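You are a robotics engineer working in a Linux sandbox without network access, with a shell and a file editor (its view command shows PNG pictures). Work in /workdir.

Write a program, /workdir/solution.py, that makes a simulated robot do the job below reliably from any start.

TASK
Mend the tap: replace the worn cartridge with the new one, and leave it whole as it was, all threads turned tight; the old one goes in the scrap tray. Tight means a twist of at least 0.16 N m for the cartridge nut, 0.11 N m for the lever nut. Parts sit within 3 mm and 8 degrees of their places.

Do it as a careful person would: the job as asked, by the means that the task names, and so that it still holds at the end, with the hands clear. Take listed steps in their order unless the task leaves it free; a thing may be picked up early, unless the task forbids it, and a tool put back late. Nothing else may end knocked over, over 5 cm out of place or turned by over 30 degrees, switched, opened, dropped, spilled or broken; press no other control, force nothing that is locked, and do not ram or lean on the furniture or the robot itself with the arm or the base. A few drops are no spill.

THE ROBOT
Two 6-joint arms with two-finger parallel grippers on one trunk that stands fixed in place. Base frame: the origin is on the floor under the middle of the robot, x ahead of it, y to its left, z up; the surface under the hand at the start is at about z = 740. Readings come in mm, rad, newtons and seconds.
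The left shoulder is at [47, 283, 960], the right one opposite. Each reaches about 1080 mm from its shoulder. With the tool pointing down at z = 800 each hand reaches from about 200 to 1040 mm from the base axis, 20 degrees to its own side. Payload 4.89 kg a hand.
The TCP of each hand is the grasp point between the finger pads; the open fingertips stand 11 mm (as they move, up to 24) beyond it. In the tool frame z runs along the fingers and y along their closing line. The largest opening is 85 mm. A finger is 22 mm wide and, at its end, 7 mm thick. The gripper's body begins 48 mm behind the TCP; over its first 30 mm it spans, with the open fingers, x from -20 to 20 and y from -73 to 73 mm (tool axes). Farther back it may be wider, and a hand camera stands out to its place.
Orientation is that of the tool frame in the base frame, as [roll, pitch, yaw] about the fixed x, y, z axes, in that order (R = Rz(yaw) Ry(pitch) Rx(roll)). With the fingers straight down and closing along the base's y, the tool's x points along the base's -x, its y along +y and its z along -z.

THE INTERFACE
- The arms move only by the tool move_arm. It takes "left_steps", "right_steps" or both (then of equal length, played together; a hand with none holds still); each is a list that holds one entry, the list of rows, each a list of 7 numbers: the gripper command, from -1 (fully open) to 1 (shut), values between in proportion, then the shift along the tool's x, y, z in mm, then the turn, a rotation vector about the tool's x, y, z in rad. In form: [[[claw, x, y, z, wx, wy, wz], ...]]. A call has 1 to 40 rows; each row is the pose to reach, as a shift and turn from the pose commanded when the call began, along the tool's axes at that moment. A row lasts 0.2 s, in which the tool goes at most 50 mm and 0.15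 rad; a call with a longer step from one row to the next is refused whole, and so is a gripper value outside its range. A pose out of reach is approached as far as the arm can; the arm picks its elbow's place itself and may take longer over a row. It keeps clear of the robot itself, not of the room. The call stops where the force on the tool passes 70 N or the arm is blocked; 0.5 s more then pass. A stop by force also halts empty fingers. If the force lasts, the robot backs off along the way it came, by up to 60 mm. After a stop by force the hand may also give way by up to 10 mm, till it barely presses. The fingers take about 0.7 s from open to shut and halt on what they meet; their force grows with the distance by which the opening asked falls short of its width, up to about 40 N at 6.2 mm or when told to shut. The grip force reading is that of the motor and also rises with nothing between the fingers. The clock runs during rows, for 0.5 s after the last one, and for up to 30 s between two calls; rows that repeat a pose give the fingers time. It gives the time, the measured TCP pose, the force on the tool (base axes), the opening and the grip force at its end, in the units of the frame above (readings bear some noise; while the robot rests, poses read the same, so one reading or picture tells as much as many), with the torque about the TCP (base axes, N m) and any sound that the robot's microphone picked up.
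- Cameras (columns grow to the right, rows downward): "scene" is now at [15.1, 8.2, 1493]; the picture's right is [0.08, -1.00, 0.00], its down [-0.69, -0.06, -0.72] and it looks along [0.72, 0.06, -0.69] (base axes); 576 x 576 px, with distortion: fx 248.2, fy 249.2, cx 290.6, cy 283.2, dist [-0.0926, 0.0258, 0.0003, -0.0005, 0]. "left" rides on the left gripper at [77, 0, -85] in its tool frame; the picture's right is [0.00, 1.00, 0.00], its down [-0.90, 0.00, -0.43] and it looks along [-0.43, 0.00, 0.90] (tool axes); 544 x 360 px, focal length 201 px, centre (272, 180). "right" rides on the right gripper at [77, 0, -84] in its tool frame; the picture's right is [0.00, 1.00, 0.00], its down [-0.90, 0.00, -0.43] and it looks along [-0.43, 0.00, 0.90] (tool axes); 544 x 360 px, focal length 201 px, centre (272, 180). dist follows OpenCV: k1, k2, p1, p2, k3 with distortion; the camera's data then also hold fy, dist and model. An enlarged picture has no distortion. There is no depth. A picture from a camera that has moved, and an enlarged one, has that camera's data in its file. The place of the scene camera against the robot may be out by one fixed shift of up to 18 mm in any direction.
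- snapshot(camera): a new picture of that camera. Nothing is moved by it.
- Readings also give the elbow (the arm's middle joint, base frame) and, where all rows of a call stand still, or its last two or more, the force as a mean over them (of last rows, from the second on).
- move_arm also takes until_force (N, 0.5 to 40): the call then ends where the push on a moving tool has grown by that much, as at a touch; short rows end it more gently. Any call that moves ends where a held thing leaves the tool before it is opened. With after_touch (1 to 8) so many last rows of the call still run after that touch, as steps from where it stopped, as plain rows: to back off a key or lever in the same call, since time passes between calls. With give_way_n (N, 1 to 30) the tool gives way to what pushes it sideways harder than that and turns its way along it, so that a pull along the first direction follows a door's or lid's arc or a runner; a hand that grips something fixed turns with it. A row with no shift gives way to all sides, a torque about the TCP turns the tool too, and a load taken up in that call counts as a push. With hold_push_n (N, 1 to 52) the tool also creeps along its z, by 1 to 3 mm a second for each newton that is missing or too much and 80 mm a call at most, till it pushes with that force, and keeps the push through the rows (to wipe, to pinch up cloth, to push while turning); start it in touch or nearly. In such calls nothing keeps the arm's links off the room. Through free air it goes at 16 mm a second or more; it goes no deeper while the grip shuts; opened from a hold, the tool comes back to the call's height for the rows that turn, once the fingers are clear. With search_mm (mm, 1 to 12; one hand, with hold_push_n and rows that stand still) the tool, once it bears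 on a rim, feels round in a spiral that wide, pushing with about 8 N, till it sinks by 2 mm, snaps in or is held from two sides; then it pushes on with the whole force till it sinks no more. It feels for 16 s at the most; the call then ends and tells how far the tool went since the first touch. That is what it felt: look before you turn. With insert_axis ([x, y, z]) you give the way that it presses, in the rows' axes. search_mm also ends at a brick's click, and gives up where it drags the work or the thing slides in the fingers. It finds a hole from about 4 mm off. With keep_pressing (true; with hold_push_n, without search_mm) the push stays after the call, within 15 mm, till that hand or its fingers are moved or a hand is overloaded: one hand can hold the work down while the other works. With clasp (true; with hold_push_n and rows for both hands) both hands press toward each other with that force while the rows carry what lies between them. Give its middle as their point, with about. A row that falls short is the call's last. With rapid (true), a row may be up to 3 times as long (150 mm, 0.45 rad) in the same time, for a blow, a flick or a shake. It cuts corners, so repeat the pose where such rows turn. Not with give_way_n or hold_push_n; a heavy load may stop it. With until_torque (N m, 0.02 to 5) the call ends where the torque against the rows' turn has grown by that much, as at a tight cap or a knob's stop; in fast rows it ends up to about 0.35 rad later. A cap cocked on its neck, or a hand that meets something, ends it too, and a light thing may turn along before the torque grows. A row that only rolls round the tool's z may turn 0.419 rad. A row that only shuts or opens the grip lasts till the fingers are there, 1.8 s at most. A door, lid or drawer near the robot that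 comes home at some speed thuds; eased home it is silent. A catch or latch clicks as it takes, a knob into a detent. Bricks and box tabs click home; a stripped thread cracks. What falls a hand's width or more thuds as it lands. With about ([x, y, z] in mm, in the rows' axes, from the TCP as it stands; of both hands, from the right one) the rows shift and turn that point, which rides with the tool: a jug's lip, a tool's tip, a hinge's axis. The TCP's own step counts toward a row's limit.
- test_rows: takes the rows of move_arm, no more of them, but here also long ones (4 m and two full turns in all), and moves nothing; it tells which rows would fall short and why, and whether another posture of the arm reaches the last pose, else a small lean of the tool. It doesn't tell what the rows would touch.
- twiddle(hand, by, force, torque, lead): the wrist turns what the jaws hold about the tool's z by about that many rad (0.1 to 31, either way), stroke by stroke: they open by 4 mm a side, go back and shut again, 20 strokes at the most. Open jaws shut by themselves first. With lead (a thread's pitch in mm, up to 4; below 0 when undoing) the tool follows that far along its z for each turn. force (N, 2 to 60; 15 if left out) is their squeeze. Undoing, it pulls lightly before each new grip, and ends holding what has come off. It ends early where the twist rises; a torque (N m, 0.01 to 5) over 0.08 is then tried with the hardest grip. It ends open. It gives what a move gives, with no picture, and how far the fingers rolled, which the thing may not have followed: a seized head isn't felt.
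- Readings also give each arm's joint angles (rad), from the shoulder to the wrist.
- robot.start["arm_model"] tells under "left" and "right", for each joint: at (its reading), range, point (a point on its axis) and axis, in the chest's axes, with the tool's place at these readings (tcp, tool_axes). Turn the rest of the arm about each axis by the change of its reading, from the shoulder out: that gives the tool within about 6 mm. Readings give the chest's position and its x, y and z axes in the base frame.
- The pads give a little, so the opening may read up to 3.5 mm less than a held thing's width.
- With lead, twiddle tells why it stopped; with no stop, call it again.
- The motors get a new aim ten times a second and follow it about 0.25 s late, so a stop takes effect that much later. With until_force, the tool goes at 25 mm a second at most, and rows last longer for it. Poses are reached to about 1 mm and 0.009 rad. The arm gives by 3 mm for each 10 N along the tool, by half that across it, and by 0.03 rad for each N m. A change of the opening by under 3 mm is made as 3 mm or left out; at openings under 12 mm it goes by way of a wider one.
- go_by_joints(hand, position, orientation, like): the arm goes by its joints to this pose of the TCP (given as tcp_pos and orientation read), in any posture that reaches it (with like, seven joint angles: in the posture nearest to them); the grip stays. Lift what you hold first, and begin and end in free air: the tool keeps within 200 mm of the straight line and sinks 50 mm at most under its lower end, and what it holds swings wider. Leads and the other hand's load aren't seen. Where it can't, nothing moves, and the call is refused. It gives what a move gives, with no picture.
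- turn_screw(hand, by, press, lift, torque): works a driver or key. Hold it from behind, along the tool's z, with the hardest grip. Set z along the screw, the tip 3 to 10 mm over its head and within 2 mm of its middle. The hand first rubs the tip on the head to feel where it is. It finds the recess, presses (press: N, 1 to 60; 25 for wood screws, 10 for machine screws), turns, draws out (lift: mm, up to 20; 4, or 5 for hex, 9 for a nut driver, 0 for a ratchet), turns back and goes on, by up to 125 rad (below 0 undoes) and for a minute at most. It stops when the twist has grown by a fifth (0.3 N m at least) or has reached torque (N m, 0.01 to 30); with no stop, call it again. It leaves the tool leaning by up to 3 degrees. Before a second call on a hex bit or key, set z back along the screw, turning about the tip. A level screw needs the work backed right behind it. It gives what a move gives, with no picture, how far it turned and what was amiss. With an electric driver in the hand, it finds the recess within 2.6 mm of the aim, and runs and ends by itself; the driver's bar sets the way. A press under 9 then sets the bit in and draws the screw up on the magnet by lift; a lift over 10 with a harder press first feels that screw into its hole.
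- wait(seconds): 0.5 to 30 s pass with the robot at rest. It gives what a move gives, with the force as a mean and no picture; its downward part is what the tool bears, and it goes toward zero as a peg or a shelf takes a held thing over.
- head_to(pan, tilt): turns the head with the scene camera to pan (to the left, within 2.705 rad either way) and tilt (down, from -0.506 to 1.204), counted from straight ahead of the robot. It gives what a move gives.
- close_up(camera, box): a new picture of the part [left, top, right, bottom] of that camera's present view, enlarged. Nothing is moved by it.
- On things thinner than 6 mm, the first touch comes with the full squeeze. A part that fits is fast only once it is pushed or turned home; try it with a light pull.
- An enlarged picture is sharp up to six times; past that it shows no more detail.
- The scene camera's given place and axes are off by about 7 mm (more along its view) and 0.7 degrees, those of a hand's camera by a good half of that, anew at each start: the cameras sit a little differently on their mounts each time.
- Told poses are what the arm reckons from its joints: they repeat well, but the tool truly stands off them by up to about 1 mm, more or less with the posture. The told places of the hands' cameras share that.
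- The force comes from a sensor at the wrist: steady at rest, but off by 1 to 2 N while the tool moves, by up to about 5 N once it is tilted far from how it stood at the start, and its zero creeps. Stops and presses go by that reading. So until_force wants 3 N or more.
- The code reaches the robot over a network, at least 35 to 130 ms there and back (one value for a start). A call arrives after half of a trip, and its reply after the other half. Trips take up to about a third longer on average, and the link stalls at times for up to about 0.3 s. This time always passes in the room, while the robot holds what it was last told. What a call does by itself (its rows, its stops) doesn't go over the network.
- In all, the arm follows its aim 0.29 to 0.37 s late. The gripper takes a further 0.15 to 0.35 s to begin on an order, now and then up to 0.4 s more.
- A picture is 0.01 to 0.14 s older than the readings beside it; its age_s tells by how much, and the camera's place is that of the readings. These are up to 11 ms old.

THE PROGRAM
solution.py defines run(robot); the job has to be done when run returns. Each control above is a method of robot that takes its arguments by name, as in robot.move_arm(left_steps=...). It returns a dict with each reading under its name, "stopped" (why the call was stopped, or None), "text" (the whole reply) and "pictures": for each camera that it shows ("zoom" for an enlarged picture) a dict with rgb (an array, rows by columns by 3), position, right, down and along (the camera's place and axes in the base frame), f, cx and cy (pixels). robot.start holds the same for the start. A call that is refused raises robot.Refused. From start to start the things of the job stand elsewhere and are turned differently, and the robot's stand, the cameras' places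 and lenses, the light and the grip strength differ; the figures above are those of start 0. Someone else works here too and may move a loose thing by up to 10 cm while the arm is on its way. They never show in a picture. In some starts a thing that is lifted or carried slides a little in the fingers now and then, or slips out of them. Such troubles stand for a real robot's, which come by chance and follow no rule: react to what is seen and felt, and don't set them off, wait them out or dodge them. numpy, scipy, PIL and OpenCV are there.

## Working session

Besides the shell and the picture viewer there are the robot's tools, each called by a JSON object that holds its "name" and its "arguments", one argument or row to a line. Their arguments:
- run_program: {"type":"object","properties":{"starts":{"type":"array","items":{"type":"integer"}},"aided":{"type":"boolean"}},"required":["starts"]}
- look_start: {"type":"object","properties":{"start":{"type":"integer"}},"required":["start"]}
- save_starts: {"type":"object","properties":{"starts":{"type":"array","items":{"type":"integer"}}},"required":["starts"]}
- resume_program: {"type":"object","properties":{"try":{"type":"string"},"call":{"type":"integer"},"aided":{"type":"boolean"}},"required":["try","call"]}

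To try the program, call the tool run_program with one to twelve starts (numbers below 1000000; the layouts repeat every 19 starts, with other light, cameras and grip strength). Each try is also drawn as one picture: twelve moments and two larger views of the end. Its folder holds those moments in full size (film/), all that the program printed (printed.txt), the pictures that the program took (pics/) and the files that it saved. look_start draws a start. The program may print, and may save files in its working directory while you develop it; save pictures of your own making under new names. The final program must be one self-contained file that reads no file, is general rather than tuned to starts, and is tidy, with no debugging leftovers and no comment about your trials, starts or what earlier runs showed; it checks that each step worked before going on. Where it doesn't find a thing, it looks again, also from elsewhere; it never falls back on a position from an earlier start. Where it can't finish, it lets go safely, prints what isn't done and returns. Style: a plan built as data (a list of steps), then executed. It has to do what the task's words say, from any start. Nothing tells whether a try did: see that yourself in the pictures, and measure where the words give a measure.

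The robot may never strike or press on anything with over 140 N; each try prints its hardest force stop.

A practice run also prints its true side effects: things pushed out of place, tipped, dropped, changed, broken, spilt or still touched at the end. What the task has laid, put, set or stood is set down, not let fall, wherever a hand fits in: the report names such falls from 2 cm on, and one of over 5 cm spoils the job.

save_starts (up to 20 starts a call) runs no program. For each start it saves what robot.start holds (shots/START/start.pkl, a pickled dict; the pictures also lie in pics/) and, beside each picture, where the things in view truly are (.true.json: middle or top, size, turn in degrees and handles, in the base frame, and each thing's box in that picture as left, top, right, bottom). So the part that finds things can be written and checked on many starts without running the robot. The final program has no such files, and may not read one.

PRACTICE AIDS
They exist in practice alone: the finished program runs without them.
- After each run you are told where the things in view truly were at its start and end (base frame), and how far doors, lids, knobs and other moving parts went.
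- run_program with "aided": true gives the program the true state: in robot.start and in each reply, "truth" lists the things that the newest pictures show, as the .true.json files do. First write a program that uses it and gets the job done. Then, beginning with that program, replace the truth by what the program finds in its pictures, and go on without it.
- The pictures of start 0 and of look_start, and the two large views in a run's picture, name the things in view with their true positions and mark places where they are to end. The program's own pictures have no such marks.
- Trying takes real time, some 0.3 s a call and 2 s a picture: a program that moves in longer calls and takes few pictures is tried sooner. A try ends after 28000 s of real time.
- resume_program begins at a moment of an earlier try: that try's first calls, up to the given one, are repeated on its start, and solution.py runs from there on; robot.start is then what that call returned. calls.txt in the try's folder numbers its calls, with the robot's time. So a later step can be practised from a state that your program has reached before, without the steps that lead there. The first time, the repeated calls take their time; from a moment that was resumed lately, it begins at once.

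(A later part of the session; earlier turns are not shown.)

```bash
cd /workdir; tw(){ awk -v a=$2 -v b=$3 '{n=substr($0,2,4)+0} n>=a && n<=b' runs/027_start$1/log.txt | sed -E 's/ +/ /g' | awk '/> |< /{printf "\n%s ", substr($0,1,60); next} {for(i=1;i<=NF;i++) if($i=="T") printf "%s ", $(i+1)}'; echo; }; echo 111; tw 111 386 666 | cut -c1-520; echo 110; tw 110 369 413| cut -c1-500; echo 119; tw 119 364 590 | cut -c1-500
```

```text
111

[ 386 671.2] < fit_held lever nut V386 P([-0.5 -0.17 27.05]  
[ 386 671.2] < see_held = [P([-0.51 -0.23 26.98] y45.2 t1.0) 
[ 386 671.2] < bring = P([749.99 200.47 934.8 ] y150.6 t0.1) 
[ 386 671.2] > lower lever nut P([749.99 200.47 934.8 ] y150 
[ 387 672.3] . 2 [ 1. 0.52 -0.28 0. -0. -0. -0. ] -> [750.0, 
[ 388 675.3] . 15 [ 1. -0.04 0.05 27. 0. 0. 0. ] {'until_for 
[ 388 675.3] > screw_on lever nut 
[ 389 676.4] . 2 [ 1. -0. 0. 1. 0. 0. 0.] -> [750.2, 200.5,  
[ 390 684.8] . 39 [ 1. -0. -0. 0.7 -0. -0. 5.5] {'until_torq 
[ 390 684.8] > grip_again lever nut -1 
[ 391 686.3] . 2 [0.16 0. 0. 0. 0. 0. 0. ] -> [750.4, 200.4, 
[ 392 690.1] . 16 [ 0.16 0. 0. -0. 0. 0. -5.5 ] -> [750.4, 2 
[ 392 690.1] > grip lever nut 
[ 393 691.8] . 2 [1. 0. 0. 0. 0. 0. 0.] -> [750.3, 200.5, 93 
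[ 394 700.2] . 39 [ 1. -0. -0. 0.7 -0. -0. 5.5] {'until_torq 
[ 394 700.2] > grip_again lever nut -1 
[ 395 701.7] . 2 [0.16 0. 0. 0. 0. 0. 0. ] -> [750.1, 200.5, 
[ 396 705.5] . 16 [ 0.16 0. 0. -0. 0. 0. -5.5 ] -> [749.9, 2 
[ 396 705.5] > grip lever nut 
[ 397 707.0] . 2 [1. 0. 0. 0. 0. 0. 0.] -> [750.0, 200.7, 93 
[ 398 715.4] . 39 [ 1. -0. -0. 0.7 -0. -0. 5.5] {'until_torq 
[ 398 715.4] > grip_again lever nut -1 
[ 399 716.9] . 2 [0.16 0. 0. 0. 0. 0. 0. ] -> [750.0, 200.4, 
[ 400 720.7] . 16 [ 0.16 0. 0. -0. 0. 0. -5.5 ] -> [750.1, 2 
[ 400 720.7] > grip lever nut 
[ 401 722.4] . 2 [1. 0. 0. 0. 0. 0. 0.] -> [750.1, 200.5, 93 
[ 402 730.9] . 39 [ 1. -0. -0. 0.7 -0. -0. 5.5] {'until_torq 
[ 402 730.9] > grip_again lever nut -1 
[ 403 732.3] . 2 [0.16 0. 0. 0. 0. 0. 0. ] -> [750.5, 200.4, 
[ 404 736.1] . 16 [ 0.16 0. 0. -0. 0. 0. -5.5 ] -> [750.1, 2 
[ 404 736.1] > grip lever nut 
[ 405 737.8] . 2 [1. 0. 0. 0. 0. 0. 0.] -> [750.2, 200.6, 93 
[ 406 743.2] . 39 [ 1. -0. -0. 0.7 -0. -0. 5.51] {'until_tor 
[ 406 743.2] > tighten lever nut 
[ 407 744.6] . 2 [0.16 0. 0. 0. 0. 0. 0. ] -> [750.5, 200.2, 
[ 407 744.6] > grip lever nut 
[ 408 746.1] . 2 [1. 0. 0. 0. 0. 0. 0.] -> [750.4, 200.2, 93 
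[ 409 747.1] . 2 [ 1. -0. -0. 0. -0. -0. 0.02] -> [750.4, 20 
[ 410 748.2] . 2 [ 1. -0. -0. 0. -0. -0. 0.02] -> [750.4, 20 
[ 411 749.2] . 2 [ 1. -0. -0. 0. -0. -0. 0.02] -> [750.4, 20 
[ 412 750.3] . 2 [ 1. -0. -0. 0. -0. -0. 0.02] -> [750.4, 20 
[ 413 751.4] . 2 [ 1. -0. -0. 0. -0. -0. 0.02] -> [750.4, 20 
[ 414 752.4] . 2 [ 1. -0. -0. 0. -0. -0. 0.02] -> [750.4, 20 
[ 415 753.5] . 2 [ 1. -0. -0. 0. -0. -0. 0.02] -> [750.4, 20 
[ 416 754.5] . 2 [ 1. -0. -0. 0. -0. -0. 0.02] -> [750.4, 20 
[ 417 755.6] . 2 [ 1. -0. -0. 0. -0. -0. 0.02] -> [750.4, 20 
[ 418 756.6] . 2 [ 1. -0. -0. 0. -0. -0. 0.02] -> [750.4, 20 
[ 419 757.7] . 2 [ 1. -0. -0. 0. -0. -0. 0.02] -> [750.4, 20 
[ 420 758.7] . 2 [ 1. -0. -0. 0. -0. -0. 0.02] -> [750.4, 20 
[ 421 759.8] . 2 [ 1. -0. -0. 0. -0. -0. 0.02] -> [750.4, 20 
[ 422 760.8] . 2 [ 1. -0. -0. 0. -0. -0. 0.02] -> [750.4, 20 
[ 423 761.9] . 2 [ 1. -0. -0. 0. -0. -0. 0.02] -> [750.3, 20 
[ 424 762.9] . 2 [ 1. -0. -0. 0. -0. -0. 0.02] -> [750.3, 20 
[ 425 764.0] . 2 [ 1. -0. -0. 0. -0. -0. 0.02] -> [750.3, 20 
[ 426 765.0] . 2 [ 1. -0. -0. 0. -0. -0. 0.02] -> [750.3, 20 
[ 427 766.1] . 2 [ 1. -0. -0. 0. -0. -0. 0.02] -> [750.3, 20 
[ 428 767.1] . 2 [ 1. -0. -0. 0. -0. -0. 0.02] -> [750.3, 20 
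[ 429 768.2] . 2 [ 1. -0. -0. 0. -0. -0. 0.02] -> [750.3, 20 
[ 430 769.2] . 2 [ 1. -0. -0. 0. -0. -0. 0.02] -> [750.3, 20 
[ 431 770.4] . 2 [ 1. -0. -0. 0. -0. -0. 0.02] -> [750.3, 20 
[ 432 771.4] . 2 [ 1. -0. -0. 0. -0. -0. 0.02] -> [750.3, 20 
[ 433 772.5] . 2 [ 1. -0. -0. 0. -0. -0. 0.02] -> [750.3, 20 
[ 434 773.5] . 2 [ 1. -0. -0. 0. -0. -0. 0.02] -> [750.3, 20 
[ 435 774.6] . 2 [ 1. -0. -0. 0. -0. -0. 0.02] -> [750.3, 20 
[ 436 775.6] . 2 [ 1. -0. -0. 0. -0. -0. 0.02] -> [750.3, 20 
[ 437 776.7] . 2 [ 1. -0. -0. 0. -0. -0. 0.02] -> [750.3, 20 
[ 438 777.8] . 2 [ 1. -0. -0. 0. -0. -0. 0.02] -> [750.3, 20 
[ 439 778.8] . 2 [ 1. -0. -0. 0. -0. -0. 0.02] -> [750.3, 20 
[ 440 779.9] . 2 [ 1. -0. -0. 0. -0. -0. 0.02] -> [750.3, 20 
[ 441 780.9] . 2 [ 1. -0. -0. 0. -0. -0. 0.02] -> [750.3, 20 
[ 442 782.0] . 2 [ 1. -0. -0. 0. -0. -0. 0.02] -> [750.3, 20 
[ 443 783.0] . 2 [ 1. -0. -0. 0. -0. -0. 0.02] -> [750.3, 20 
[ 444 784.1] . 2 [ 1. -0. -0. 0. -0. -0. 0.02] -> [750.3, 20 
[ 445 785.1] . 2 [ 1. -0. -0. 0. -0. -0. 0.02] -> [750.3, 20 
[ 446 786.2] . 2 [ 1. -0. -0. 0. -0. -0. 0.02] -> [750.3, 20 
[ 447 787.2] . 2 [ 1. -0. -0. 0. -0. -0. 0.02] -> [750.3, 20 
[ 448 788.3] . 2 [ 1. -0. -0. 0. -0. -0. 0.02] -> [750.2, 20 
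[ 449 789.3] . 2 [ 1. -0. -0. 0. -0. -0. 0.02] -> [750.2, 20 
[ 450 790.4] . 2 [ 1. -0. -0. 0. -0. -0. 0.02] -> [750.2, 20 
[ 451 791.4] . 2 [ 1. -0. -0. 0. -0. -0. 0.02] -> [750.2, 20 
[ 452 792.5] . 2 [ 1. -0. -0. 0. -0. -0. 0.02] -> [750.2, 20 
[ 453 793.5] . 2 [ 1. -0. -0. 0. -0. -0. 0.02] -> [750.2, 20 
[ 454 794.6] . 2 [ 1. -0. -0. 0. -0. -0. 0.02] -> [750.2, 20 
[ 455 795.6] . 2 [ 1. -0. -0. 0. -0. -0. 0.02] -> [750.2, 20 
[ 456 796.7] . 2 [ 1. -0. -0. 0. -0. -0. 0.02] -> [750.2, 20 
[ 457 797.7] . 2 [ 1. -0. -0. 0. -0. -0. 0.02] -> [750.2, 20 
[ 458 798.8] . 2 [ 1. -0. -0. 0. -0. -0. 0.02] -> [750.2, 20 
[ 459 799.8] . 2 [ 1. -0. -0. 0. -0. -0. 0.02] -> [750.2, 20 
[ 460 800.9] . 2 [ 1. -0. -0. 0. -0. -0. 0.02] -> [750.2, 20 
[ 461 801.9] . 2 [ 1. -0. -0. 0. -0. -0. 0.02] -> [750.2, 20 
[ 462 803.0] . 2 [ 1. -0. -0. 0. -0. -0. 0.02] -> [750.2, 20 
[ 463 804.0] . 2 [ 1. -0. -0. 0. -0. -0. 0.02] -> [750.2, 20 
[ 464 805.1] . 2 [ 1. -0. -0. 0. -0. -0. 0.02] -> [750.2, 20 
[ 465 806.1] . 2 [ 1. -0. -0. 0. -0. -0. 0.02] -> [750.1, 20 
[ 466 807.2] . 2 [ 1. -0. -0. 0. -0. -0. 0.02] -> [750.2, 20 
[ 467 808.2] . 2 [ 1. -0. -0. 0. -0. -0. 0.02] -> [750.2, 20 
[ 468 809.3] . 2 [ 1. -0. -0. 0. -0. -0. 0.02] -> [750.1, 20 
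[ 468 809.3] < tighten = False  
[ 468 809.3] > grip_again lever nut -1 
[ 469 810.8] . 2 [0.16 0. 0. 0. 0. 0. 0. ] -> [750.1, 200.1, 
[ 470 814.2] . 14 [ 0.16 0. 0. -0. 0. 0. -4.57] -> [750.7, 2 
[ 470 814.2] > grip lever nut 
[ 471 815.9] . 2 [1. 0. 0. 0. 0. 0. 0.] -> [750.7, 200.1, 93 
[ 472 816.7] . 39 [ 1. -0. -0. 0.7 -0. -0. 5.49] {'until_tor 
[ 472 816.7] > tighten lever nut 
[ 473 818.3] . 2 [0.16 0. 0. 0. 0. 0. 0. ] -> [750.7, 200.1, 
[ 473 818.3] > grip lever nut 
[ 474 820.2] . 2 [1. 0. 0. 0. 0. 0. 0.] -> [750.7, 200.1, 93 
[ 475 821.4] . 2 [ 1. -0. -0. 0. -0. -0. 0.02] -> [750.7, 20 
[ 476 822.4] . 2 [ 1. -0. -0. 0. -0. -0. 0.02] -> [750.7, 20 
[ 477 823.5] . 2 [ 1. -0. -0. 0. -0. -0. 0.02] -> [750.7, 20 
[ 478 824.5] . 2 [ 1. -0. -0. 0. -0. -0. 0.02] -> [750.7, 20 
[ 479 825.6] . 2 [ 1. -0. -0. 0. -0. -0. 0.02] -> [750.6, 20 
[ 480 826.6] . 2 [ 1. -0. -0. 0. -0. -0. 0.02] -> [750.6, 20 
[ 481 827.7] . 2 [ 1. -0. -0. 0. -0. -0. 0.02] -> [750.6, 20 
[ 482 828.7] . 2 [ 1. -0. -0. 0. -0. -0. 0.02] -> [750.6, 20 
[ 483 829.8] . 2 [ 1. -0. -0. 0. -0. -0. 0.02] -> [750.5, 20 
[ 484 830.8] . 2 [ 1. -0. -0. 0. -0. -0. 0.02] -> [750.5, 20 
[ 485 831.9] . 2 [ 1. -0. -0. 0. -0. -0. 0.02] -> [750.5, 20 
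[ 486 832.9] . 2 [ 1. -0. -0. 0. -0. -0. 0.02] -> [750.5, 20 
[ 487 834.0] . 2 [ 1. -0. -0. 0. -0. -0. 0.02] -> [750.5, 20 
[ 488 835.0] . 2 [ 1. -0. -0. 0. -0. -0. 0.02] -> [750.5, 20 
[ 488 835.0] < tighten = False  
[ 488 835.0] > grip_again lever nut -1 
[ 489 836.5] . 2 [0.16 0. 0. 0. 0. 0. 0. ] -> [750.6, 200.1, 
[ 490 837.5] . 2 [ 0.16 0. 0. -0. 0. 0. -0.31] -> [750.6, 20 
[ 490 837.5] > grip lever nut 
[ 491 839.0] . 2 [1. 0. 0. 0. 0. 0. 0.] -> [750.6, 200.1, 93 
[ 492 839.8] . 39 [ 1. -0. -0. 0.7 -0. -0. 5.5] {'until_torq 
[ 492 839.8] > tighten lever nut 
[ 493 841.2] . 2 [0.16 0. 0. 0. 0. 0. 0. ] -> [750.7, 200.1, 
[ 493 841.2] > grip lever nut 
[ 494 842.7] . 2 [1. 0. 0. 0. 0. 0. 0.] -> [750.6, 200.1, 93 
[ 495 843.9] . 2 [ 1. -0. -0. 0. -0. -0. 0.02] -> [750.6, 20 
[ 496 845.0] . 2 [ 1. -0. -0. 0. -0. -0. 0.02] -> [750.6, 20 
[ 497 846.0] . 2 [ 1. -0. -0. 0. -0. -0. 0.02] -> [750.6, 20 
[ 498 847.1] . 2 [ 1. -0. -0. 0. -0. -0. 0.02] -> [750.6, 20 
[ 499 848.1] . 2 [ 1. -0. -0. 0. -0. -0. 0.02] -> [750.6, 20 
[ 500 849.2] . 2 [ 1. -0. -0. 0. -0. -0. 0.02] -> [750.6, 20 
[ 501 850.3] . 2 [ 1. -0. -0. 0. -0. -0. 0.02] -> [750.6, 20 
[ 502 851.3] . 2 [ 1. -0. -0. 0. -0. -0. 0.02] -> [750.6, 20 
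[ 503 852.4] . 2 [ 1. -0. -0. 0. -0. -0. 0.02] -> [750.6, 20 
[ 504 853.4] . 2 [ 1. -0. -0. 0. -0. -0. 0.02] -> [750.6, 20 
[ 505 854.5] . 2 [ 1. -0. -0. 0. -0. -0. 0.02] -> [750.6, 20 
[ 506 855.5] . 2 [ 1. -0. -0. 0. -0. -0. 0.02] -> [750.6, 20 
[ 507 856.6] . 2 [ 1. -0. -0. 0. -0. -0. 0.02] -> [750.6, 20 
[ 508 857.6] . 2 [ 1. -0. -0. 0. -0. -0. 0.02] -> [750.6, 20 
[ 508 857.6] < tighten = False  
[ 508 857.6] > grip_again lever nut -1 
[ 509 859.3] . 2 [0.16 0. 0. 0. 0. 0. 0. ] -> [750.6, 200.0, 
[ 510 860.3] . 2 [ 0.16 0. 0. -0. 0. 0. -0.31] -> [750.5, 20 
[ 510 860.3] > grip lever nut 
[ 511 861.8] . 2 [1. 0. 0. 0. 0. 0. 0.] -> [750.6, 200.1, 93 
[ 512 862.7] . 39 [ 1. -0. -0. 0.7 -0. -0. 5.5] {'until_torq 
[ 512 862.7] > tighten lever nut 
[ 513 864.3] . 2 [0.16 0. 0. 0. 0. 0. 0. ] -> [750.7, 200.1, 
[ 513 864.3] > grip lever nut 
[ 514 866.0] . 2 [1. 0. 0. 0. 0. 0. 0.] -> [750.7, 200.1, 93 
[ 515 867.0] . 2 [ 1. -0. -0. 0. -0. -0. 0.02] -> [750.7, 20 
[ 516 868.1] . 2 [ 1. -0. -0. 0. -0. -0. 0.02] -> [750.7, 20 
[ 517 869.1] . 2 [ 1. -0. -0. 0. -0. -0. 0.02] -> [750.7, 20 
[ 518 870.2] . 2 [ 1. -0. -0. 0. -0. -0. 0.02] -> [750.7, 20 
[ 519 871.2] . 2 [ 1. -0. -0. 0. -0. -0. 0.02] -> [750.7, 20 
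[ 520 872.3] . 2 [ 1. -0. -0. 0. -0. -0. 0.02] -> [750.7, 20 
[ 521 873.3] . 2 [ 1. -0. -0. 0. -0. -0. 0.02] -> [750.7, 20 
[ 522 874.4] . 2 [ 1. -0. -0. 0. -0. -0. 0.02] -> [750.7, 20 
[ 523 875.4] . 2 [ 1. -0. -0. 0. -0. -0. 0.02] -> [750.7, 20 
[ 524 876.5] . 2 [ 1. -0. -0. 0. -0. -0. 0.02] -> [750.7, 20 
[ 525 877.5] . 2 [ 1. -0. -0. 0. -0. -0. 0.02] -> [750.6, 20 
[ 526 878.6] . 2 [ 1. -0. -0. 0. -0. -0. 0.02] -> [750.6, 20 
[ 527 879.6] . 2 [ 1. -0. -0. 0. -0. -0. 0.02] -> [750.6, 20 
[ 528 880.7] . 2 [ 1. -0. -0. 0. -0. -0. 0.02] -> [750.7, 20 
[ 528 880.7] < tighten = False  
[ 528 880.7] > grip_again lever nut -1 
[ 529 882.1] . 2 [0.16 0. 0. 0. 0. 0. 0. ] -> [750.7, 200.0, 
[ 530 883.2] . 2 [ 0.16 0. 0. -0. 0. 0. -0.34] -> [750.6, 20 
[ 530 883.2] > grip lever nut 
[ 531 884.6] . 2 [1. 0. 0. 0. 0. 0. 0.] -> [750.8, 200.2, 93 
[ 532 886.2] . 39 [ 1. -0. -0. 0.7 -0. -0. 5.51] {'until_tor 
[ 532 886.2] > tighten lever nut 
[ 533 887.6] . 2 [0.16 0. 0. 0. 0. 0. 0. ] -> [750.7, 200.0, 
[ 533 887.6] > grip lever nut 
[ 534 889.1] . 2 [1. 0. 0. 0. 0. 0. 0.] -> [750.7, 200.0, 93 
[ 535 890.1] . 2 [ 1. -0. -0. 0. -0. -0. 0.02] -> [750.6, 19 
[ 536 891.2] . 2 [ 1. -0. -0. 0. -0. -0. 0.02] -> [750.6, 19 
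[ 537 892.2] . 2 [ 1. -0. -0. 0. -0. -0. 0.02] -> [750.6, 19 
[ 538 893.3] . 2 [ 1. -0. -0. 0. -0. -0. 0.02] -> [750.6, 19 
[ 539 894.3] . 2 [ 1. -0. -0. 0. -0. -0. 0.02] -> [750.6, 19 
[ 540 895.4] . 2 [ 1. -0. -0. 0. -0. -0. 0.02] -> [750.6, 19 
[ 541 896.4] . 2 [ 1. -0. -0. 0. -0. -0. 0.02] -> [750.6, 19 
[ 542 897.6] . 2 [ 1. -0. -0. 0. -0. -0. 0.02] -> [750.6, 19 
[ 543 898.7] . 2 [ 1. -0. -0. 0. -0. -0. 0.02] -> [750.5, 19 
[ 544 899.8] . 2 [ 1. -0. -0. 0. -0. -0. 0.02] -> [750.5, 19 
[ 545 900.8] . 2 [ 1. -0. -0. 0. -0. -0. 0.02] -> [750.5, 19 
[ 546 901.9] . 2 [ 1. -0. -0. 0. -0. -0. 0.02] -> [750.5, 19 
[ 547 902.9] . 2 [ 1. -0. -0. 0. -0. -0. 0.02] -> [750.5, 19 
[ 548 904.0] . 2 [ 1. -0. -0. 0. -0. -0. 0.02] -> [750.5, 19 
[ 548 904.0] < tighten = False  
[ 548 904.0] > grip_again lever nut -1 
[ 549 905.4] . 2 [0.16 0. 0. 0. 0. 0. 0. ] -> [750.6, 199.9, 
[ 550 906.7] . 3 [ 0.16 0. 0. -0. 0. 0. -0.65] -> [750.5, 19 
[ 550 906.7] > grip lever nut 
[ 551 908.1] . 2 [1. 0. 0. 0. 0. 0. 0.] -> [750.7, 200.1, 93 
[ 552 909.0] . 39 [ 1. -0. -0. 0.7 -0. -0. 5.5] {'until_torq 
[ 552 909.0] > tighten lever nut 
[ 553 910.4] . 2 [0.16 0. 0. 0. 0. 0. 0. ] -> [750.7, 200.1, 
[ 553 910.4] > grip lever nut 
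[ 554 912.1] . 2 [1. 0. 0. 0. 0. 0. 0.] -> [750.6, 200.1, 93 
[ 555 913.1] . 2 [ 1. -0. -0. 0. -0. -0. 0.02] -> [750.6, 20 
[ 556 914.2] . 2 [ 1. -0. -0. 0. -0. -0. 0.02] -> [750.6, 20 
[ 557 915.2] . 2 [ 1. -0. -0. 0. -0. -0. 0.02] -> [750.6, 20 
[ 558 916.3] . 2 [ 1. -0. -0. 0. -0. -0. 0.02] -> [750.6, 20 
[ 559 917.3] . 2 [ 1. -0. -0. 0. -0. -0. 0.02] -> [750.6, 20 
[ 560 918.4] . 2 [ 1. -0. -0. 0. -0. -0. 0.02] -> [750.6, 20 
[ 561 919.4] . 2 [ 1. -0. -0. 0. -0. -0. 0.02] -> [750.6, 20 
[ 562 920.5] . 2 [ 1. -0. -0. 0. -0. -0. 0.02] -> [750.6, 20 
[ 563 921.5] . 2 [ 1. -0. -0. 0. -0. -0. 0.02] -> [750.6, 20 
[ 564 922.6] . 2 [ 1. -0. -0. 0. -0. -0. 0.02] -> [750.6, 20 
[ 565 923.6] . 2 [ 1. -0. -0. 0. -0. -0. 0.02] -> [750.6, 20 
[ 566 924.7] . 2 [ 1. -0. -0. 0. -0. -0. 0.02] -> [750.6, 20 
[ 567 925.8] . 2 [ 1. -0. -0. 0. -0. -0. 0.02] -> [750.6, 20 
[ 568 926.8] . 2 [ 1. -0. -0. 0. -0. -0. 0.02] -> [750.6, 20 
[ 569 927.9] . 2 [ 1. -0. -0. 0. -0. -0. 0.02] -> [750.6, 20 
[ 570 928.9] . 2 [ 1. -0. -0. 0. -0. -0. 0.02] -> [750.6, 20 
[ 571 930.0] . 2 [ 1. -0. -0. 0. -0. -0. 0.02] -> [750.5, 20 
[ 572 931.0] . 2 [ 1. -0. -0. 0. -0. -0. 0.02] -> [750.5, 20 
[ 573 932.1] . 2 [ 1. -0. -0. 0. -0. -0. 0.02] -> [750.5, 19 
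[ 574 933.1] . 2 [ 1. -0. -0. 0. -0. -0. 0.02] -> [750.5, 19 
[ 575 934.2] . 2 [ 1. -0. -0. 0. -0. -0. 0.02] -> [750.5, 19 
[ 576 935.2] . 2 [ 1. -0. -0. 0. -0. -0. 0.02] -> [750.5, 19 
[ 577 936.3] . 2 [ 1. -0. -0. 0. -0. -0. 0.02] -> [750.5, 19 
[ 578 937.3] . 2 [ 1. -0. -0. 0. -0. -0. 0.02] -> [750.5, 19 
[ 579 938.4] . 2 [ 1. -0. -0. 0. -0. -0. 0.02] -> [750.5, 19 
[ 580 939.4] . 2 [ 1. -0. -0. 0. -0. -0. 0.02] -> [750.5, 19 
[ 581 940.5] . 2 [ 1. -0. -0. 0. -0. -0. 0.02] -> [750.4, 19 
[ 582 941.5] . 2 [ 1. -0. -0. 0. -0. -0. 0.02] -> [750.4, 19 
[ 583 942.6] . 2 [ 1. -0. -0. 0. -0. -0. 0.02] -> [750.4, 19 
[ 584 943.6] . 2 [ 1. -0. -0. 0. -0. -0. 0.02] -> [750.4, 19 
[ 585 944.7] . 2 [ 1. -0. -0. 0. -0. -0. 0.02] -> [750.4, 19 
[ 586 945.7] . 2 [ 1. -0. -0. 0. -0. -0. 0.02] -> [750.4, 19 
[ 587 946.8] . 2 [ 1. -0. -0. 0. -0. -0. 0.02] -> [750.4, 19 
[ 588 947.8] . 2 [ 1. -0. -0. 0. -0. -0. 0.02] -> [750.4, 19 
[ 589 948.9] . 2 [ 1. -0. -0. 0. -0. -0. 0.02] -> [750.4, 19 
[ 590 949.9] . 2 [ 1. -0. -0. 0. -0. -0. 0.02] -> [750.3, 19 
[ 591 951.0] . 2 [ 1. -0. -0. 0. -0. -0. 0.02] -> [750.3, 19 
[ 592 952.0] . 2 [ 1. -0. -0. 0. -0. -0. 0.02] -> [750.3, 19 
[ 593 953.1] . 2 [ 1. -0. -0. 0. -0. -0. 0.02] -> [750.3, 19 
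[ 594 954.1] . 2 [ 1. -0. -0. 0. -0. -0. 0.02] -> [750.3, 19 
[ 595 955.2] . 2 [ 1. -0. -0. 0. -0. -0. 0.02] -> [750.3, 19 
[ 596 956.2] . 2 [ 1. -0. -0. 0. -0. -0. 0.02] -> [750.3, 19 
[ 597 957.3] . 2 [ 1. -0. -0. 0. -0. -0. 0.02] -> [750.3, 19 
[ 598 958.3] . 2 [ 1. -0. -0. 0. -0. -0. 0.02] -> [750.3, 19 
[ 599 959.4] . 2 [ 1. -0. -0. 0. -0. -0. 0.02] -> [750.3, 19 
[ 600 960.4] . 2 [ 1. -0. -0. 0. -0. -0. 0.02] -> [750.2, 19 
[ 601 961.5] . 2 [ 1. -0. -0. 0. -0. -0. 0.02] -> [750.2, 19 
[ 602 962.5] . 2 [ 1. -0. -0. 0. -0. -0. 0.02] -> [750.2, 19 
[ 603 963.6] . 2 [ 1. -0. -0. 0. -0. -0. 0.02] -> [750.2, 19 
[ 604 964.7] . 2 [ 1. -0. -0. 0. -0. -0. 0.02] -> [750.2, 19 
[ 605 965.7] . 2 [ 1. -0. -0. 0. -0. -0. 0.02] -> [750.2, 19 
< truncated lines 262-412 >
... 
[ 370 713.1] . 16 [ 0.16 0. 0. -0. 0. 0. -5.5 ] -> [700.1, 5 
[ 370 713.1] > grip lever nut 
[ 371 715.0] . 2 [1. 0. 0. 0. 0. 0. 0.] -> [700.1, 50.0, 935 
[ 372 727.2] . 39 [ 1. -0. -0. 0.7 -0. -0. 5.5] {'until_torq 
[ 372 727.2] > grip_again lever nut -1 
[ 373 728.8] . 2 [0.16 0. 0. 0. 0. 0. 0. ] -> [699.8, 50.0,  
[ 374 732.8] . 16 [ 0.16 0. 0. -0. 0. 0. -5.5 ] -> [699.9, 4 
[ 374 732.8] > grip lever nut 
[ 375 734.4] . 2 [1. 0. 0. 0. 0. 0. 0.] -> [700.0, 49.9, 935 
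[ 376 743.0] . 39 [ 1. -0. -0. 0.7 -0. -0. 5.5] {'until_torq 
[ 376 743.0] > grip_again lever nut -1 
[ 377 744.6] . 2 [0.16 0. 0. 0. 0. 0. 0. ] -> [699.9, 49.9,  
[ 378 748.6] . 16 [ 0.16 0. 0. -0. 0. 0. -5.5 ] -> [700.1, 5 
[ 378 748.6] > grip lever nut 
[ 379 750.4] . 2 [1. 0. 0. 0. 0. 0. 0.] -> [700.1, 50.2, 934 
[ 380 759.0] . 39 [ 1. -0. -0. 0.7 -0. -0. 5.5] {'until_torq 
[ 380 759.0] > grip_again lever nut -1 
[ 381 760.6] . 2 [0.16 0. 0. 0. 0. 0. 0. ] -> [700.3, 50.0,  
[ 382 764.6] . 16 [ 0.16 0. 0. -0. 0. 0. -5.5 ] -> [700.4, 5 
[ 382 764.6] > grip lever nut 
[ 383 766.2] . 2 [1. 0. 0. 0. 0. 0. 0.] -> [700.3, 50.2, 933 
[ 384 770.5] . 39 [ 1. -0. -0. 0.7 -0. -0. 5.5] {'until_torq 
[ 384 770.5] > tighten lever nut 
[ 385 772.3] . 2 [0.16 0. 0. 0. 0. 0. 0. ] -> [700.8, 50.0,  
[ 385 772.3] > grip lever nut 
[ 386 773.9] . 2 [1. 0. 0. 0. 0. 0. 0.] -> [700.8, 50.0, 932 
[ 387 775.1] . 2 [ 1. -0. -0. 0. -0. -0. 0.02] -> [700.8, 50 
[ 388 776.3] . 2 [ 1. -0. -0. 0. -0. -0. 0.02] -> [700.8, 50 
[ 389 777.5] . 2 [ 1. -0. -0. 0. -0. -0. 0.02] -> [700.8, 50 
[ 390 778.7] . 2 [ 1. -0. -0. 0. -0. -0. 0.02] -> [700.8, 50 
[ 391 779.9] . 2 [ 1. -0. -0. 0. -0. -0. 0.02] -> [700.8, 50 
[ 392 781.1] . 2 [ 1. -0. -0. 0. -0. -0. 0.02] -> [700.8, 50 
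[ 393 782.3] . 2 [ 1. -0. -0. 0. -0. -0. 0.02] -> [700.8, 50 
[ 394 783.5] . 2 [ 1. -0. -0. 0. -0. -0. 0.02] -> [700.8, 50 
[ 395 784.7] . 2 [ 1. -0. -0. 0. -0. -0. 0.02] -> [700.8, 50 
[ 396 785.9] . 2 [ 1. -0. -0. 0. -0. -0. 0.02] -> [700.8, 49 
[ 397 787.1] . 2 [ 1. -0. -0. 0. -0. -0. 0.02] -> [700.8, 49 
[ 398 788.3] . 2 [ 1. -0. -0. 0. -0. -0. 0.02] -> [700.8, 49 
[ 399 789.5] . 2 [ 1. -0. -0. 0. -0. -0. 0.02] -> [700.8, 49 
[ 400 790.7] . 2 [ 1. -0. -0. 0. -0. -0. 0.02] -> [700.8, 49 
[ 400 790.7] < tighten = False  
[ 400 790.7] > grip_again lever nut -1 
[ 401 792.2] . 2 [0.16 0. 0. 0. 0. 0. 0. ] -> [700.8, 49.9,  
[ 402 794.8] . 9 [ 0.16 0. 0. -0. 0. 0. -2.71] -> [700.8, 50 
[ 402 794.8] > grip lever nut 
[ 403 796.6] . 2 [1. 0. 0. 0. 0. 0. 0.] -> [700.6, 49.8, 933 
[ 404 798.4] . 39 [ 1. -0. -0. 0.7 -0. -0. 5.5] {'until_torq 
[ 404 798.4] > tighten lever nut 
[ 405 800.2] . 2 [0.16 0. 0. 0. 0. 0. 0. ] -> [700.6, 49.7,  
[ 405 800.2] > grip lever nut 
[ 406 801.8] . 2 [1. 0. 0. 0. 0. 0. 0.] -> [700.6, 49.7, 932 
[ 407 803.0] . 2 [ 1. -0. -0. 0. -0. -0. 0.02] -> [700.6, 49 
[ 408 804.2] . 2 [ 1. -0. -0. 0. -0. -0. 0.02] -> [700.6, 49 
[ 409 805.4] . 2 [ 1. -0. -0. 0. -0. -0. 0.02] -> [700.6, 49 
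[ 410 806.6] . 2 [ 1. -0. -0. 0. -0. -0. 0.02] -> [700.6, 49 
[ 411 807.8] . 2 [ 1. -0. -0. 0. -0. -0. 0.02] -> [700.6, 49 
[ 412 809.0] . 2 [ 1. -0. -0. 0. -0. -0. 0.02] -> [700.6, 49 
[ 413 810.2] . 2 [ 1. -0. -0. 0. -0. -0. 0.02] -> [700.5, 49 
[ 414 811.4] . 2 [ 1. -0. -0. 0. -0. -0. 0.02] -> [700.5, 49 
[ 415 812.6] . 2 [ 1. -0. -0. 0. -0. -0. 0.02] -> [700.5, 49 
[ 416 813.8] . 2 [ 1. -0. -0. 0. -0. -0. 0.02] -> [700.5, 49 
[ 417 814.9] . 2 [ 1. -0. -0. 0. -0. -0. 0.02] -> [700.5, 49 
[ 418 816.1] . 2 [ 1. -0. -0. 0. -0. -0. 0.02] -> [700.5, 49 
[ 419 817.3] . 2 [ 1. -0. -0. 0. -0. -0. 0.02] -> [700.4, 49 
[ 420 818.5] . 2 [ 1. -0. -0. 0. -0. -0. 0.02] -> [700.4, 49 
[ 421 819.7] . 2 [ 1. -0. -0. 0. -0. -0. 0.02] -> [700.4, 49 
[ 422 820.9] . 2 [ 1. -0. -0. 0. -0. -0. 0.02] -> [700.4, 49 
[ 423 822.1] . 2 [ 1. -0. -0. 0. -0. -0. 0.02] -> [700.4, 49 
[ 424 823.4] . 2 [ 1. -0. -0. 0. -0. -0. 0.02] -> [700.4, 49 
[ 425 824.5] . 2 [ 1. -0. -0. 0. -0. -0. 0.02] -> [700.4, 49 
[ 426 825.7] . 2 [ 1. -0. -0. 0. -0. -0. 0.02] -> [700.4, 49 
[ 427 827.0] . 2 [ 1. -0. -0. 0. -0. -0. 0.02] -> [700.4, 49 
[ 428 828.1] . 2 [ 1. -0. -0. 0. -0. -0. 0.02] -> [700.4, 49 
[ 429 829.3] . 2 [ 1. -0. -0. 0. -0. -0. 0.02] -> [700.3, 49 
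[ 430 830.5] . 2 [ 1. -0. -0. 0. -0. -0. 0.02] -> [700.3, 49 
[ 431 831.7] . 2 [ 1. -0. -0. 0. -0. -0. 0.02] -> [700.3, 49 
[ 432 832.9] . 2 [ 1. -0. -0. 0. -0. -0. 0.02] -> [700.0, 49 
[ 433 834.2] . 2 [ 1. -0. -0. 0. -0. -0. 0.02] -> [700.0, 49 
[ 434 835.4] . 2 [ 1. -0. -0. 0. -0. -0. 0.02] -> [700.0, 49 
[ 435 836.5] . 2 [ 1. -0. -0. 0. -0. -0. 0.02] -> [700.0, 49 
[ 436 837.7] . 2 [ 1. -0. -0. 0. -0. -0. 0.02] -> [699.9, 49 
[ 437 838.9] . 2 [ 1. -0. -0. 0. -0. -0. 0.02] -> [699.9, 49 
[ 438 840.3] . 2 [ 1. -0. -0. 0. -0. -0. 0.02] -> [699.9, 49 
[ 439 841.5] . 2 [ 1. -0. -0. 0. -0. -0. 0.02] -> [699.8, 49 
[ 440 842.8] . 2 [ 1. -0. -0. 0. -0. -0. 0.02] -> [699.9, 49 
[ 441 843.9] . 2 [ 1. -0. -0. 0. -0. -0. 0.02] -> [699.8, 49 
[ 442 845.1] . 2 [ 1. -0. -0. 0. -0. -0. 0.02] -> [699.8, 49 
[ 443 846.3] . 2 [ 1. -0. -0. 0. -0. -0. 0.02] -> [699.8, 49 
[ 444 847.5] . 2 [ 1. -0. -0. 0. -0. -0. 0.02] -> [699.8, 49 
[ 445 849.0] . 2 [ 1. -0. -0. 0. -0. -0. 0.02] -> [699.8, 49 
[ 446 850.2] . 2 [ 1. -0. -0. 0. -0. -0. 0.02] -> [699.8, 49 
[ 447 851.5] . 2 [ 1. -0. -0. 0. -0. -0. 0.02] -> [699.8, 49 
[ 448 852.7] . 2 [ 1. -0. -0. 0. -0. -0. 0.02] -> [699.7, 49 
[ 449 853.9] . 2 [ 1. -0. -0. 0. -0. -0. 0.02] -> [699.8, 49 
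[ 450 855.1] . 2 [ 1. -0. -0. 0. -0. -0. 0.02] -> [699.7, 49 
[ 451 856.3] . 2 [ 1. -0. -0. 0. -0. -0. 0.02] -> [699.8, 49 
[ 452 857.5] . 2 [ 1. -0. -0. 0. -0. -0. 0.02] -> [699.7, 49 
[ 453 858.7] . 2 [ 1. -0. -0. 0. -0. -0. 0.02] -> [699.7, 49 
[ 454 859.9] . 2 [ 1. -0. -0. 0. -0. -0. 0.02] -> [699.8, 49 
[ 455 861.1] . 2 [ 1. -0. -0. 0. -0. -0. 0.02] -> [699.8, 49 
[ 456 862.2] . 2 [ 1. -0. -0. 0. -0. -0. 0.02] -> [699.7, 49 
[ 457 863.4] . 2 [ 1. -0. -0. 0. -0. -0. 0.02] -> [699.7, 49 
[ 458 864.6] . 2 [ 1. -0. -0. 0. -0. -0. 0.02] -> [699.7, 49 
[ 459 865.8] . 2 [ 1. -0. -0. 0. -0. -0. 0.02] -> [699.7, 49 
[ 460 867.0] . 2 [ 1. -0. -0. 0. -0. -0. 0.02] -> [699.7, 49 
[ 461 868.2] . 2 [ 1. -0. -0. 0. -0. -0. 0.02] -> [699.7, 49 
[ 462 869.4] . 2 [ 1. -0. -0. 0. -0. -0. 0.02] -> [699.7, 49 
[ 463 870.6] . 2 [ 1. -0. -0. 0. -0. -0. 0.02] -> [699.7, 49 
[ 464 871.9] . 2 [ 1. -0. -0. 0. -0. -0. 0.02] -> [699.7, 49 
[ 465 873.1] . 2 [ 1. -0. -0. 0. -0. -0. 0.02] -> [699.7, 49 
[ 466 874.3] . 2 [ 1. -0. -0. 0. -0. -0. 0.02] -> [699.7, 49 
[ 466 874.3] < tighten = False  
[ 466 874.3] > grip_again lever nut -1 
[ 467 875.9] . 2 [0.16 0. 0. 0. 0. 0. 0. ] -> [699.7, 49.8,  
[ 468 877.9] . 6 [ 0.16 0. 0. -0. 0. 0. -1.86] -> [700.4, 50 
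[ 468 877.9] > grip lever nut 
[ 469 879.7] . 2 [1. 0. 0. 0. 0. 0. 0.] -> [700.3, 50.0, 932 
[ 470 882.4] . 39 [ 1. -0. -0. 0.7 -0. -0. 5.49] {'until_tor 
[ 470 882.4] > tighten lever nut 
[ 471 884.0] . 2 [0.16 0. 0. 0. 0. 0. 0. ] -> [700.2, 50.1,  
[ 471 884.0] > grip lever nut 
[ 472 885.8] . 2 [1. 0. 0. 0. 0. 0. 0.] -> [700.2, 50.1, 932 
[ 473 887.0] . 2 [ 1. -0. -0. 0. -0. -0. 0.02] -> [700.2, 50 
[ 474 888.2] . 2 [ 1. -0. -0. 0. -0. -0. 0.02] -> [700.2, 50 
[ 475 889.4] . 2 [ 1. -0. -0. 0. -0. -0. 0.02] -> [700.2, 50 
[ 476 890.6] . 2 [ 1. -0. -0. 0. -0. -0. 0.02] -> [700.2, 50 
[ 477 891.8] . 2 [ 1. -0. -0. 0. -0. -0. 0.02] -> [700.2, 50 
[ 478 893.0] . 2 [ 1. -0. -0. 0. -0. -0. 0.02] -> [700.2, 50 
[ 479 894.2] . 2 [ 1. -0. -0. 0. -0. -0. 0.02] -> [700.2, 50 
[ 480 895.4] . 2 [ 1. -0. -0. 0. -0. -0. 0.02] -> [700.2, 50 
[ 481 896.6] . 2 [ 1. -0. -0. 0. -0. -0. 0.02] -> [700.2, 50 
[ 482 897.8] . 2 [ 1. -0. -0. 0. -0. -0. 0.02] -> [700.2, 50 
[ 483 899.0] . 2 [ 1. -0. -0. 0. -0. -0. 0.02] -> [700.2, 50 
[ 484 900.2] . 2 [ 1. -0. -0. 0. -0. -0. 0.02] -> [700.2, 50 
[ 485 901.4] . 2 [ 1. -0. -0. 0. -0. -0. 0.02] -> [700.2, 50 
[ 486 902.6] . 2 [ 1. -0. -0. 0. -0. -0. 0.02] -> [700.2, 50 
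[ 486 902.6] < tighten = False  
[ 486 902.6] > grip_again lever nut -1 
[ 487 904.2] . 2 [0.16 0. 0. 0. 0. 0. 0. ] -> [700.3, 50.1,  
[ 488 905.8] . 4 [ 0.16 0. 0. -0. 0. 0. -1.02] -> [700.2, 50 
[ 488 905.8] > grip lever nut 
[ 489 907.6] . 2 [1. 0. 0. 0. 0. 0. 0.] -> [700.2, 50.1, 932 
[ 490 911.8] . 39 [ 1. -0. -0. 0.7 -0. -0. 5.5] {'until_torq 
[ 490 911.8] > tighten lever nut 
[ 491 913.4] . 2 [0.16 0. 0. 0. 0. 0. 0. ] -> [700.3, 50.1,  
[ 491 913.4] > grip lever nut 
[ 492 915.0] . 2 [1. 0. 0. 0. 0. 0. 0.] -> [700.2, 50.1, 932 
[ 493 916.2] . 2 [ 1. -0. -0. 0. -0. -0. 0.02] -> [700.2, 50 
[ 494 917.4] . 2 [ 1. -0. -0. 0. -0. -0. 0.02] -> [700.2, 50 
[ 495 918.8] . 2 [ 1. -0. -0. 0. -0. -0. 0.02] -> [700.2, 50 
[ 496 920.0] . 2 [ 1. -0. -0. 0. -0. -0. 0.02] -> [700.3, 50 
[ 497 921.2] . 2 [ 1. -0. -0. 0. -0. -0. 0.02] -> [700.2, 50 
[ 498 922.4] . 2 [ 1. -0. -0. 0. -0. -0. 0.02] -> [700.2, 50 
[ 499 923.5] . 2 [ 1. -0. -0. 0. -0. -0. 0.02] -> [700.2, 50 
[ 500 924.7] . 2 [ 1. -0. -0. 0. -0. -0. 0.02] -> [700.3, 50 
[ 501 925.9] . 2 [ 1. -0. -0. 0. -0. -0. 0.02] -> [700.2, 50 
[ 502 927.1] . 2 [ 1. -0. -0. 0. -0. -0. 0.02] -> [700.2, 50 
[ 503 928.3] . 2 [ 1. -0. -0. 0. -0. -0. 0.02] -> [700.2, 50 
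[ 504 929.5] . 2 [ 1. -0. -0. 0. -0. -0. 0.02] -> [700.2, 50 
[ 505 930.7] . 2 [ 1. -0. -0. 0. -0. -0. 0.02] -> [700.3, 50 
[ 506 932.1] . 2 [ 1. -0. -0. 0. -0. -0. 0.02] -> [700.3, 50 
[ 507 933.3] . 2 [ 1. -0. -0. 0. -0. -0. 0.02] -> [700.3, 50 
[ 508 934.5] . 2 [ 1. -0. -0. 0. -0. -0. 0.02] -> [700.3, 50 
[ 509 935.7] . 2 [ 1. -0. -0. 0. -0. -0. 0.02] -> [700.3, 50 
[ 510 936.9] . 2 [ 1. -0. -0. 0. -0. -0. 0.02] -> [700.2, 50 
[ 511 938.1] . 2 [ 1. -0. -0. 0. -0. -0. 0.02] -> [700.3, 50 
[ 512 939.3] . 2 [ 1. -0. -0. 0. -0. -0. 0.02] -> [700.3, 50 
[ 513 940.5] . 2 [ 1. -0. -0. 0. -0. -0. 0.02] -> [700.3, 50 
[ 514 941.7] . 2 [ 1. -0. -0. 0. -0. -0. 0.02] -> [700.3, 50 
[ 515 942.9] . 2 [ 1. -0. -0. 0. -0. -0. 0.02] -> [700.3, 50 
[ 516 944.0] . 2 [ 1. -0. -0. 0. -0. -0. 0.02] -> [700.3, 50 
[ 517 945.2] . 2 [ 1. -0. -0. 0. -0. -0. 0.02] -> [700.3, 50 
[ 518 946.4] . 2 [ 1. -0. -0. 0. -0. -0. 0.02] -> [700.3, 50 
[ 519 947.6] . 2 [ 1. -0. -0. 0. -0. -0. 0.02] -> [700.3, 50 
[ 520 948.8] . 2 [ 1. -0. -0. 0. -0. -0. 0.02] -> [700.3, 50 
[ 521 950.0] . 2 [ 1. -0. -0. 0. -0. -0. 0.02] -> [700.3, 50 
[ 522 951.2] . 2 [ 1. -0. -0. 0. -0. -0. 0.02] -> [700.3, 50 
[ 523 952.4] . 2 [ 1. -0. -0. 0. -0. -0. 0.02] -> [700.3, 50 
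[ 524 953.6] . 2 [ 1. -0. -0. 0. -0. -0. 0.02] -> [700.2, 50 
[ 525 955.0] . 2 [ 1. -0. -0. 0. -0. -0. 0.02] -> [700.2, 50 
[ 526 956.2] . 2 [ 1. -0. -0. 0. -0. -0. 0.02] -> [700.2, 50 
[ 527 957.4] . 2 [ 1. -0. -0. 0. -0. -0. 0.02] -> [700.2, 50 
[ 528 958.6] . 2 [ 1. -0. -0. 0. -0. -0. 0.02] -> [700.2, 50 
[ 529 959.8] . 2 [ 1. -0. -0. 0. -0. -0. 0.02] -> [700.2, 50 
[ 530 961.0] . 2 [ 1. -0. -0. 0. -0. -0. 0.02] -> [700.2, 50 
[ 531 962.2] . 2 [ 1. -0. -0. 0. -0. -0. 0.02] -> [700.2, 50 
[ 532 963.4] . 2 [ 1. -0. -0. 0. -0. -0. 0.02] -> [700.2, 50 
[ 533 964.6] . 2 [ 1. -0. -0. 0. -0. -0. 0.02] -> [700.2, 50 
[ 534 965.8] . 2 [ 1. -0. -0. 0. -0. -0. 0.02] -> [700.2, 50 
[ 535 967.0] . 2 [ 1. -0. -0. 0. -0. -0. 0.02] -> [700.2, 50 
[ 536 968.2] . 2 [ 1. -0. -0. 0. -0. -0. 0.02] -> [700.2, 50 
[ 537 969.4] . 2 [ 1. -0. -0. 0. -0. -0. 0.02] -> [700.2, 50 
[ 538 970.6] . 2 [ 1. -0. -0. 0. -0. -0. 0.02] -> [700.2, 50 
[ 539 971.8] . 2 [ 1. -0. -0. 0. -0. -0. 0.02] -> [700.2, 50 
[ 540 973.0] . 2 [ 1. -0. -0. 0. -0. -0. 0.02] -> [700.1, 50 
[ 541 974.2] . 2 [ 1. -0. -0. 0. -0. -0. 0.02] -> [700.1, 50 
[ 542 975.4] . 2 [ 1. -0. -0. 0. -0. -0. 0.02] -> [700.1, 50 
[ 543 976.6] . 2 [ 1. -0. -0. 0. -0. -0. 0.02] -> [700.1, 50 
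[ 544 977.8] . 2 [ 1. -0. -0. 0. -0. -0. 0.02] -> [700.1, 50 
[ 545 979.0] . 2 [ 1. -0. -0. 0. -0. -0. 0.02] -> [700.0, 50 
[ 546 980.2] . 2 [ 1. -0. -0. 0. -0. -0. 0.02] -> [700.0, 50 
[ 547 981.4] . 2 [ 1. -0. -0. 0. -0. -0. 0.02] -> [700.0, 50 
[ 548 982.6] . 2 [ 1. -0. -0. 0. -0. -0. 0.02] -> [700.0, 50 
[ 549 983.8] . 2 [ 1. -0. -0. 0. -0. -0. 0.02] -> [700.0, 50 
[ 550 985.0] . 2 [ 1. -0. -0. 0. -0. -0. 0.02] -> [700.0, 50 
[ 551 986.2] . 2 [ 1. -0. -0. 0. -0. -0. 0.02] -> [699.9, 50 
[ 552 987.3] . 2 [ 1. -0. -0. 0. -0. -0. 0.02] -> [699.9, 50 
[ 552 987.3] < tighten = False  
[ 552 987.3] > grip_again lever nut -1 
[ 553 989.0] . 2 [0.16 0. 0. 0. 0. 0. 0. ] -> [700.0, 50.2,  
[ 554 991.4] . 8 [ 0.16 0. 0. -0. 0. 0. -2.52] -> [699.9, 50 
[ 554 991.4] > grip lever nut 
[ 555 993.2] . 2 [1. 0. 0. 0. 0. 0. 0.] -> [700.1, 50.3, 932 
[ 556 994.2] . 39 [ 1. -0. -0. 0.7 -0. -0. 5.5] {'until_torq 
[ 556 994.2] > tighten lever nut 
[ 557 995.8] . 2 [0.16 0. 0. 0. 0. 0. 0. ] -> [700.1, 50.3,  
[ 557 995.8] > grip lever nut 
[ 558 997.4] . 2 [1. 0. 0. 0. 0. 0. 0.] -> [700.1, 50.2, 932 
[ 559 998.7] . 2 [ 1. -0. -0. 0. -0. -0. 0.02] -> [700.1, 50 
[ 560 999.9] . 2 [ 1. -0. -0. 0. -0. -0. 0.02] -> [700.1, 50 
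[ 561 1001.0] . 2 [ 1. -0. -0. 0. -0. -0. 0.02] -> [700.1, 5 
[ 562 1002.2] . 2 [ 1. -0. -0. 0. -0. -0. 0.02] -> [700.1, 5 
[ 563 1003.4] . 2 [ 1. -0. -0. 0. -0. -0. 0.02] -> [700.1, 5 
[ 564 1004.6] . 2 [ 1. -0. -0. 0. -0. -0. 0.02] -> [700.1, 5 
[ 565 1005.9] . 2 [ 1. -0. -0. 0. -0. -0. 0.02] -> [700.1, 5 
[ 566 1007.1] . 2 [ 1. -0. -0. 0. -0. -0. 0.02] -> [700.1, 5 
[ 567 1008.3] . 2 [ 1. -0. -0. 0. -0. -0. 0.02] -> [700.1, 5 
[ 568 1009.5] . 2 [ 1. -0. -0. 0. -0. -0. 0.02] -> [700.1, 5 
[ 569 1010.7] . 2 [ 1. -0. -0. 0. -0. -0. 0.02] -> [700.1, 5 
[ 570 1011.9] . 2 [ 1. -0. -0. 0. -0. -0. 0.02] -> [700.1, 5 
[ 571 1013.0] . 2 [ 1. -0. -0. 0. -0. -0. 0.02] -> [700.1, 5 
[ 572 1014.2] . 2 [ 1. -0. -0. 0. -0. -0. 0.02] -> [700.1, 5 
[ 573 1015.4] . 2 [ 1. -0. -0. 0. -0. -0. 0.02] -> [700.1, 5 
[ 574 1016.7] . 2 [ 1. -0. -0. 0. -0. -0. 0.02] -> [700.1, 5 
[ 575 1017.9] . 2 [ 1. -0. -0. 0. -0. -0. 0.02] -> [700.1, 5 
[ 576 1019.1] . 2 [ 1. -0. -0. 0. -0. -0. 0.02] -> [700.1, 5 
[ 577 1020.3] . 2 [ 1. -0. -0. 0. -0. -0. 0.02] -> [700.1, 5 
[ 578 1021.5] . 2 [ 1. -0. -0. 0. -0. -0. 0.02] -> [700.1, 5 
[ 579 1022.7] . 2 [ 1. -0. -0. 0. -0. -0. 0.02] -> [700.1, 5 
[ 580 1024.0] . 2 [ 1. -0. -0. 0. -0. -0. 0.02] -> [700.1, 5 
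[ 581 1025.2] . 2 [ 1. -0. -0. 0. -0. -0. 0.02] -> [700.1, 5 
[ 582 1026.4] . 2 [ 1. -0. -0. 0. -0. -0. 0.02] -> [700.2, 5 
[ 583 1027.6] . 2 [ 1. -0. -0. 0. -0. -0. 0.02] -> [700.1, 5 
[ 583 1027.6] < tighten = True  
[ 583 1027.6] > let_go  
[ 584 1029.2] . 2 [0.02 0. 0. 0. 0. 0. 0. ] -> [700.1, 50.4, 
[ 585 1030.8] . 4 [ 0.02 0.01 0.01 -28. 0. 0. 0. ] -> [700.1 
[ 585 1030.8] > check_seat lever nut 5 
[ 586 1032.5] . 2 [1. 0. 0. 0. 0. 0. 0.] -> [700.1, 50.3, 96 
[ 586 1032.5] > press 947.50 5 
[ 587 1035.7] . 18 [ 1. -0.01 -0.01 24.8 0. 0. 0. ] {'until_ 
[ 588 1037.0] . 3 [ 1. -0. -0. 3. 0. 0. 0.] -> [700.0, 50.5, 
[ 589 1038.4] . 3 [ 1. 0. 0. -2.7 0. 0. 0. ] -> [700.0, 50.5 
[ 589 1038.4] < press = 0.20  
[ 590 1039.9] . 3 [ 1. 0. 0.02 -15.1 0. 0. 0. ] -> [700.0, 5 
[ 590 1039.9] > check_lever  
[ 590 1039.9] > travel P([700.18 49.95 996.7 ] y-2.4 t0.0) 
```

```bash
cd /workdir; diff src_024/6_job.py src/6_job.py | sed -n '/def screw_on/,/def check_lever/p' | head -80; grep -n "def screw_on" -A40 src_024/6_job.py
```

```text
443:    def screw_on(self, part):
444-        hand = self.hand
445-        hand.shift(-1)
446-        for _ in range(14):
447-            if hand.spin(-hand.room_to_spin(-1), part.lead, 0.145, until_torque=0.35 * part.twist) and self.tighten(part):
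448-                return
449-            self.grip_again(part, -1)
450-        raise Trouble(f"the {part.name} does not get tight")
451-
452-    def tighten(self, part):
453-        """Turn a nut on in small steps, for as long as it resists; tells whether it got tight."""
454-        hand = self.hand
455-        hand.open_to(part.width + 12)
456-        if hand.room_to_spin(-1) < 1.5:
457-            hand.spin(1.5)
458-        zero, most = hand.twist, 0.0
459-        self.grip(part)
460-        for step in range(60):
461-            hand.spin(-0.022)
462-            most = max(most, hand.twist - zero)
463-            if most > part.twist or (step > 12 and most < 0.3 * part.twist):
464-                break
465-        return most > part.twist
466-
467-    def fit(self, part):
468-        if part in self.bench.fitted:       # an attempt has failed and left it there
469-            self.remove(part)
470-        tool = self.bring(part)
471-        self.lower(part, tool)
472-        if part.lead:
473-            self.screw_on(part)
474-        else:
475-            self.press_home(part, tool)
476-        if self.part:
477-            self.let_go()
478-        else:
479-            self.hand.shift(45, 10)
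480-
481-    def withdraw(self):
482-        if self.part is not None:
483-            self.lay_aside()
```

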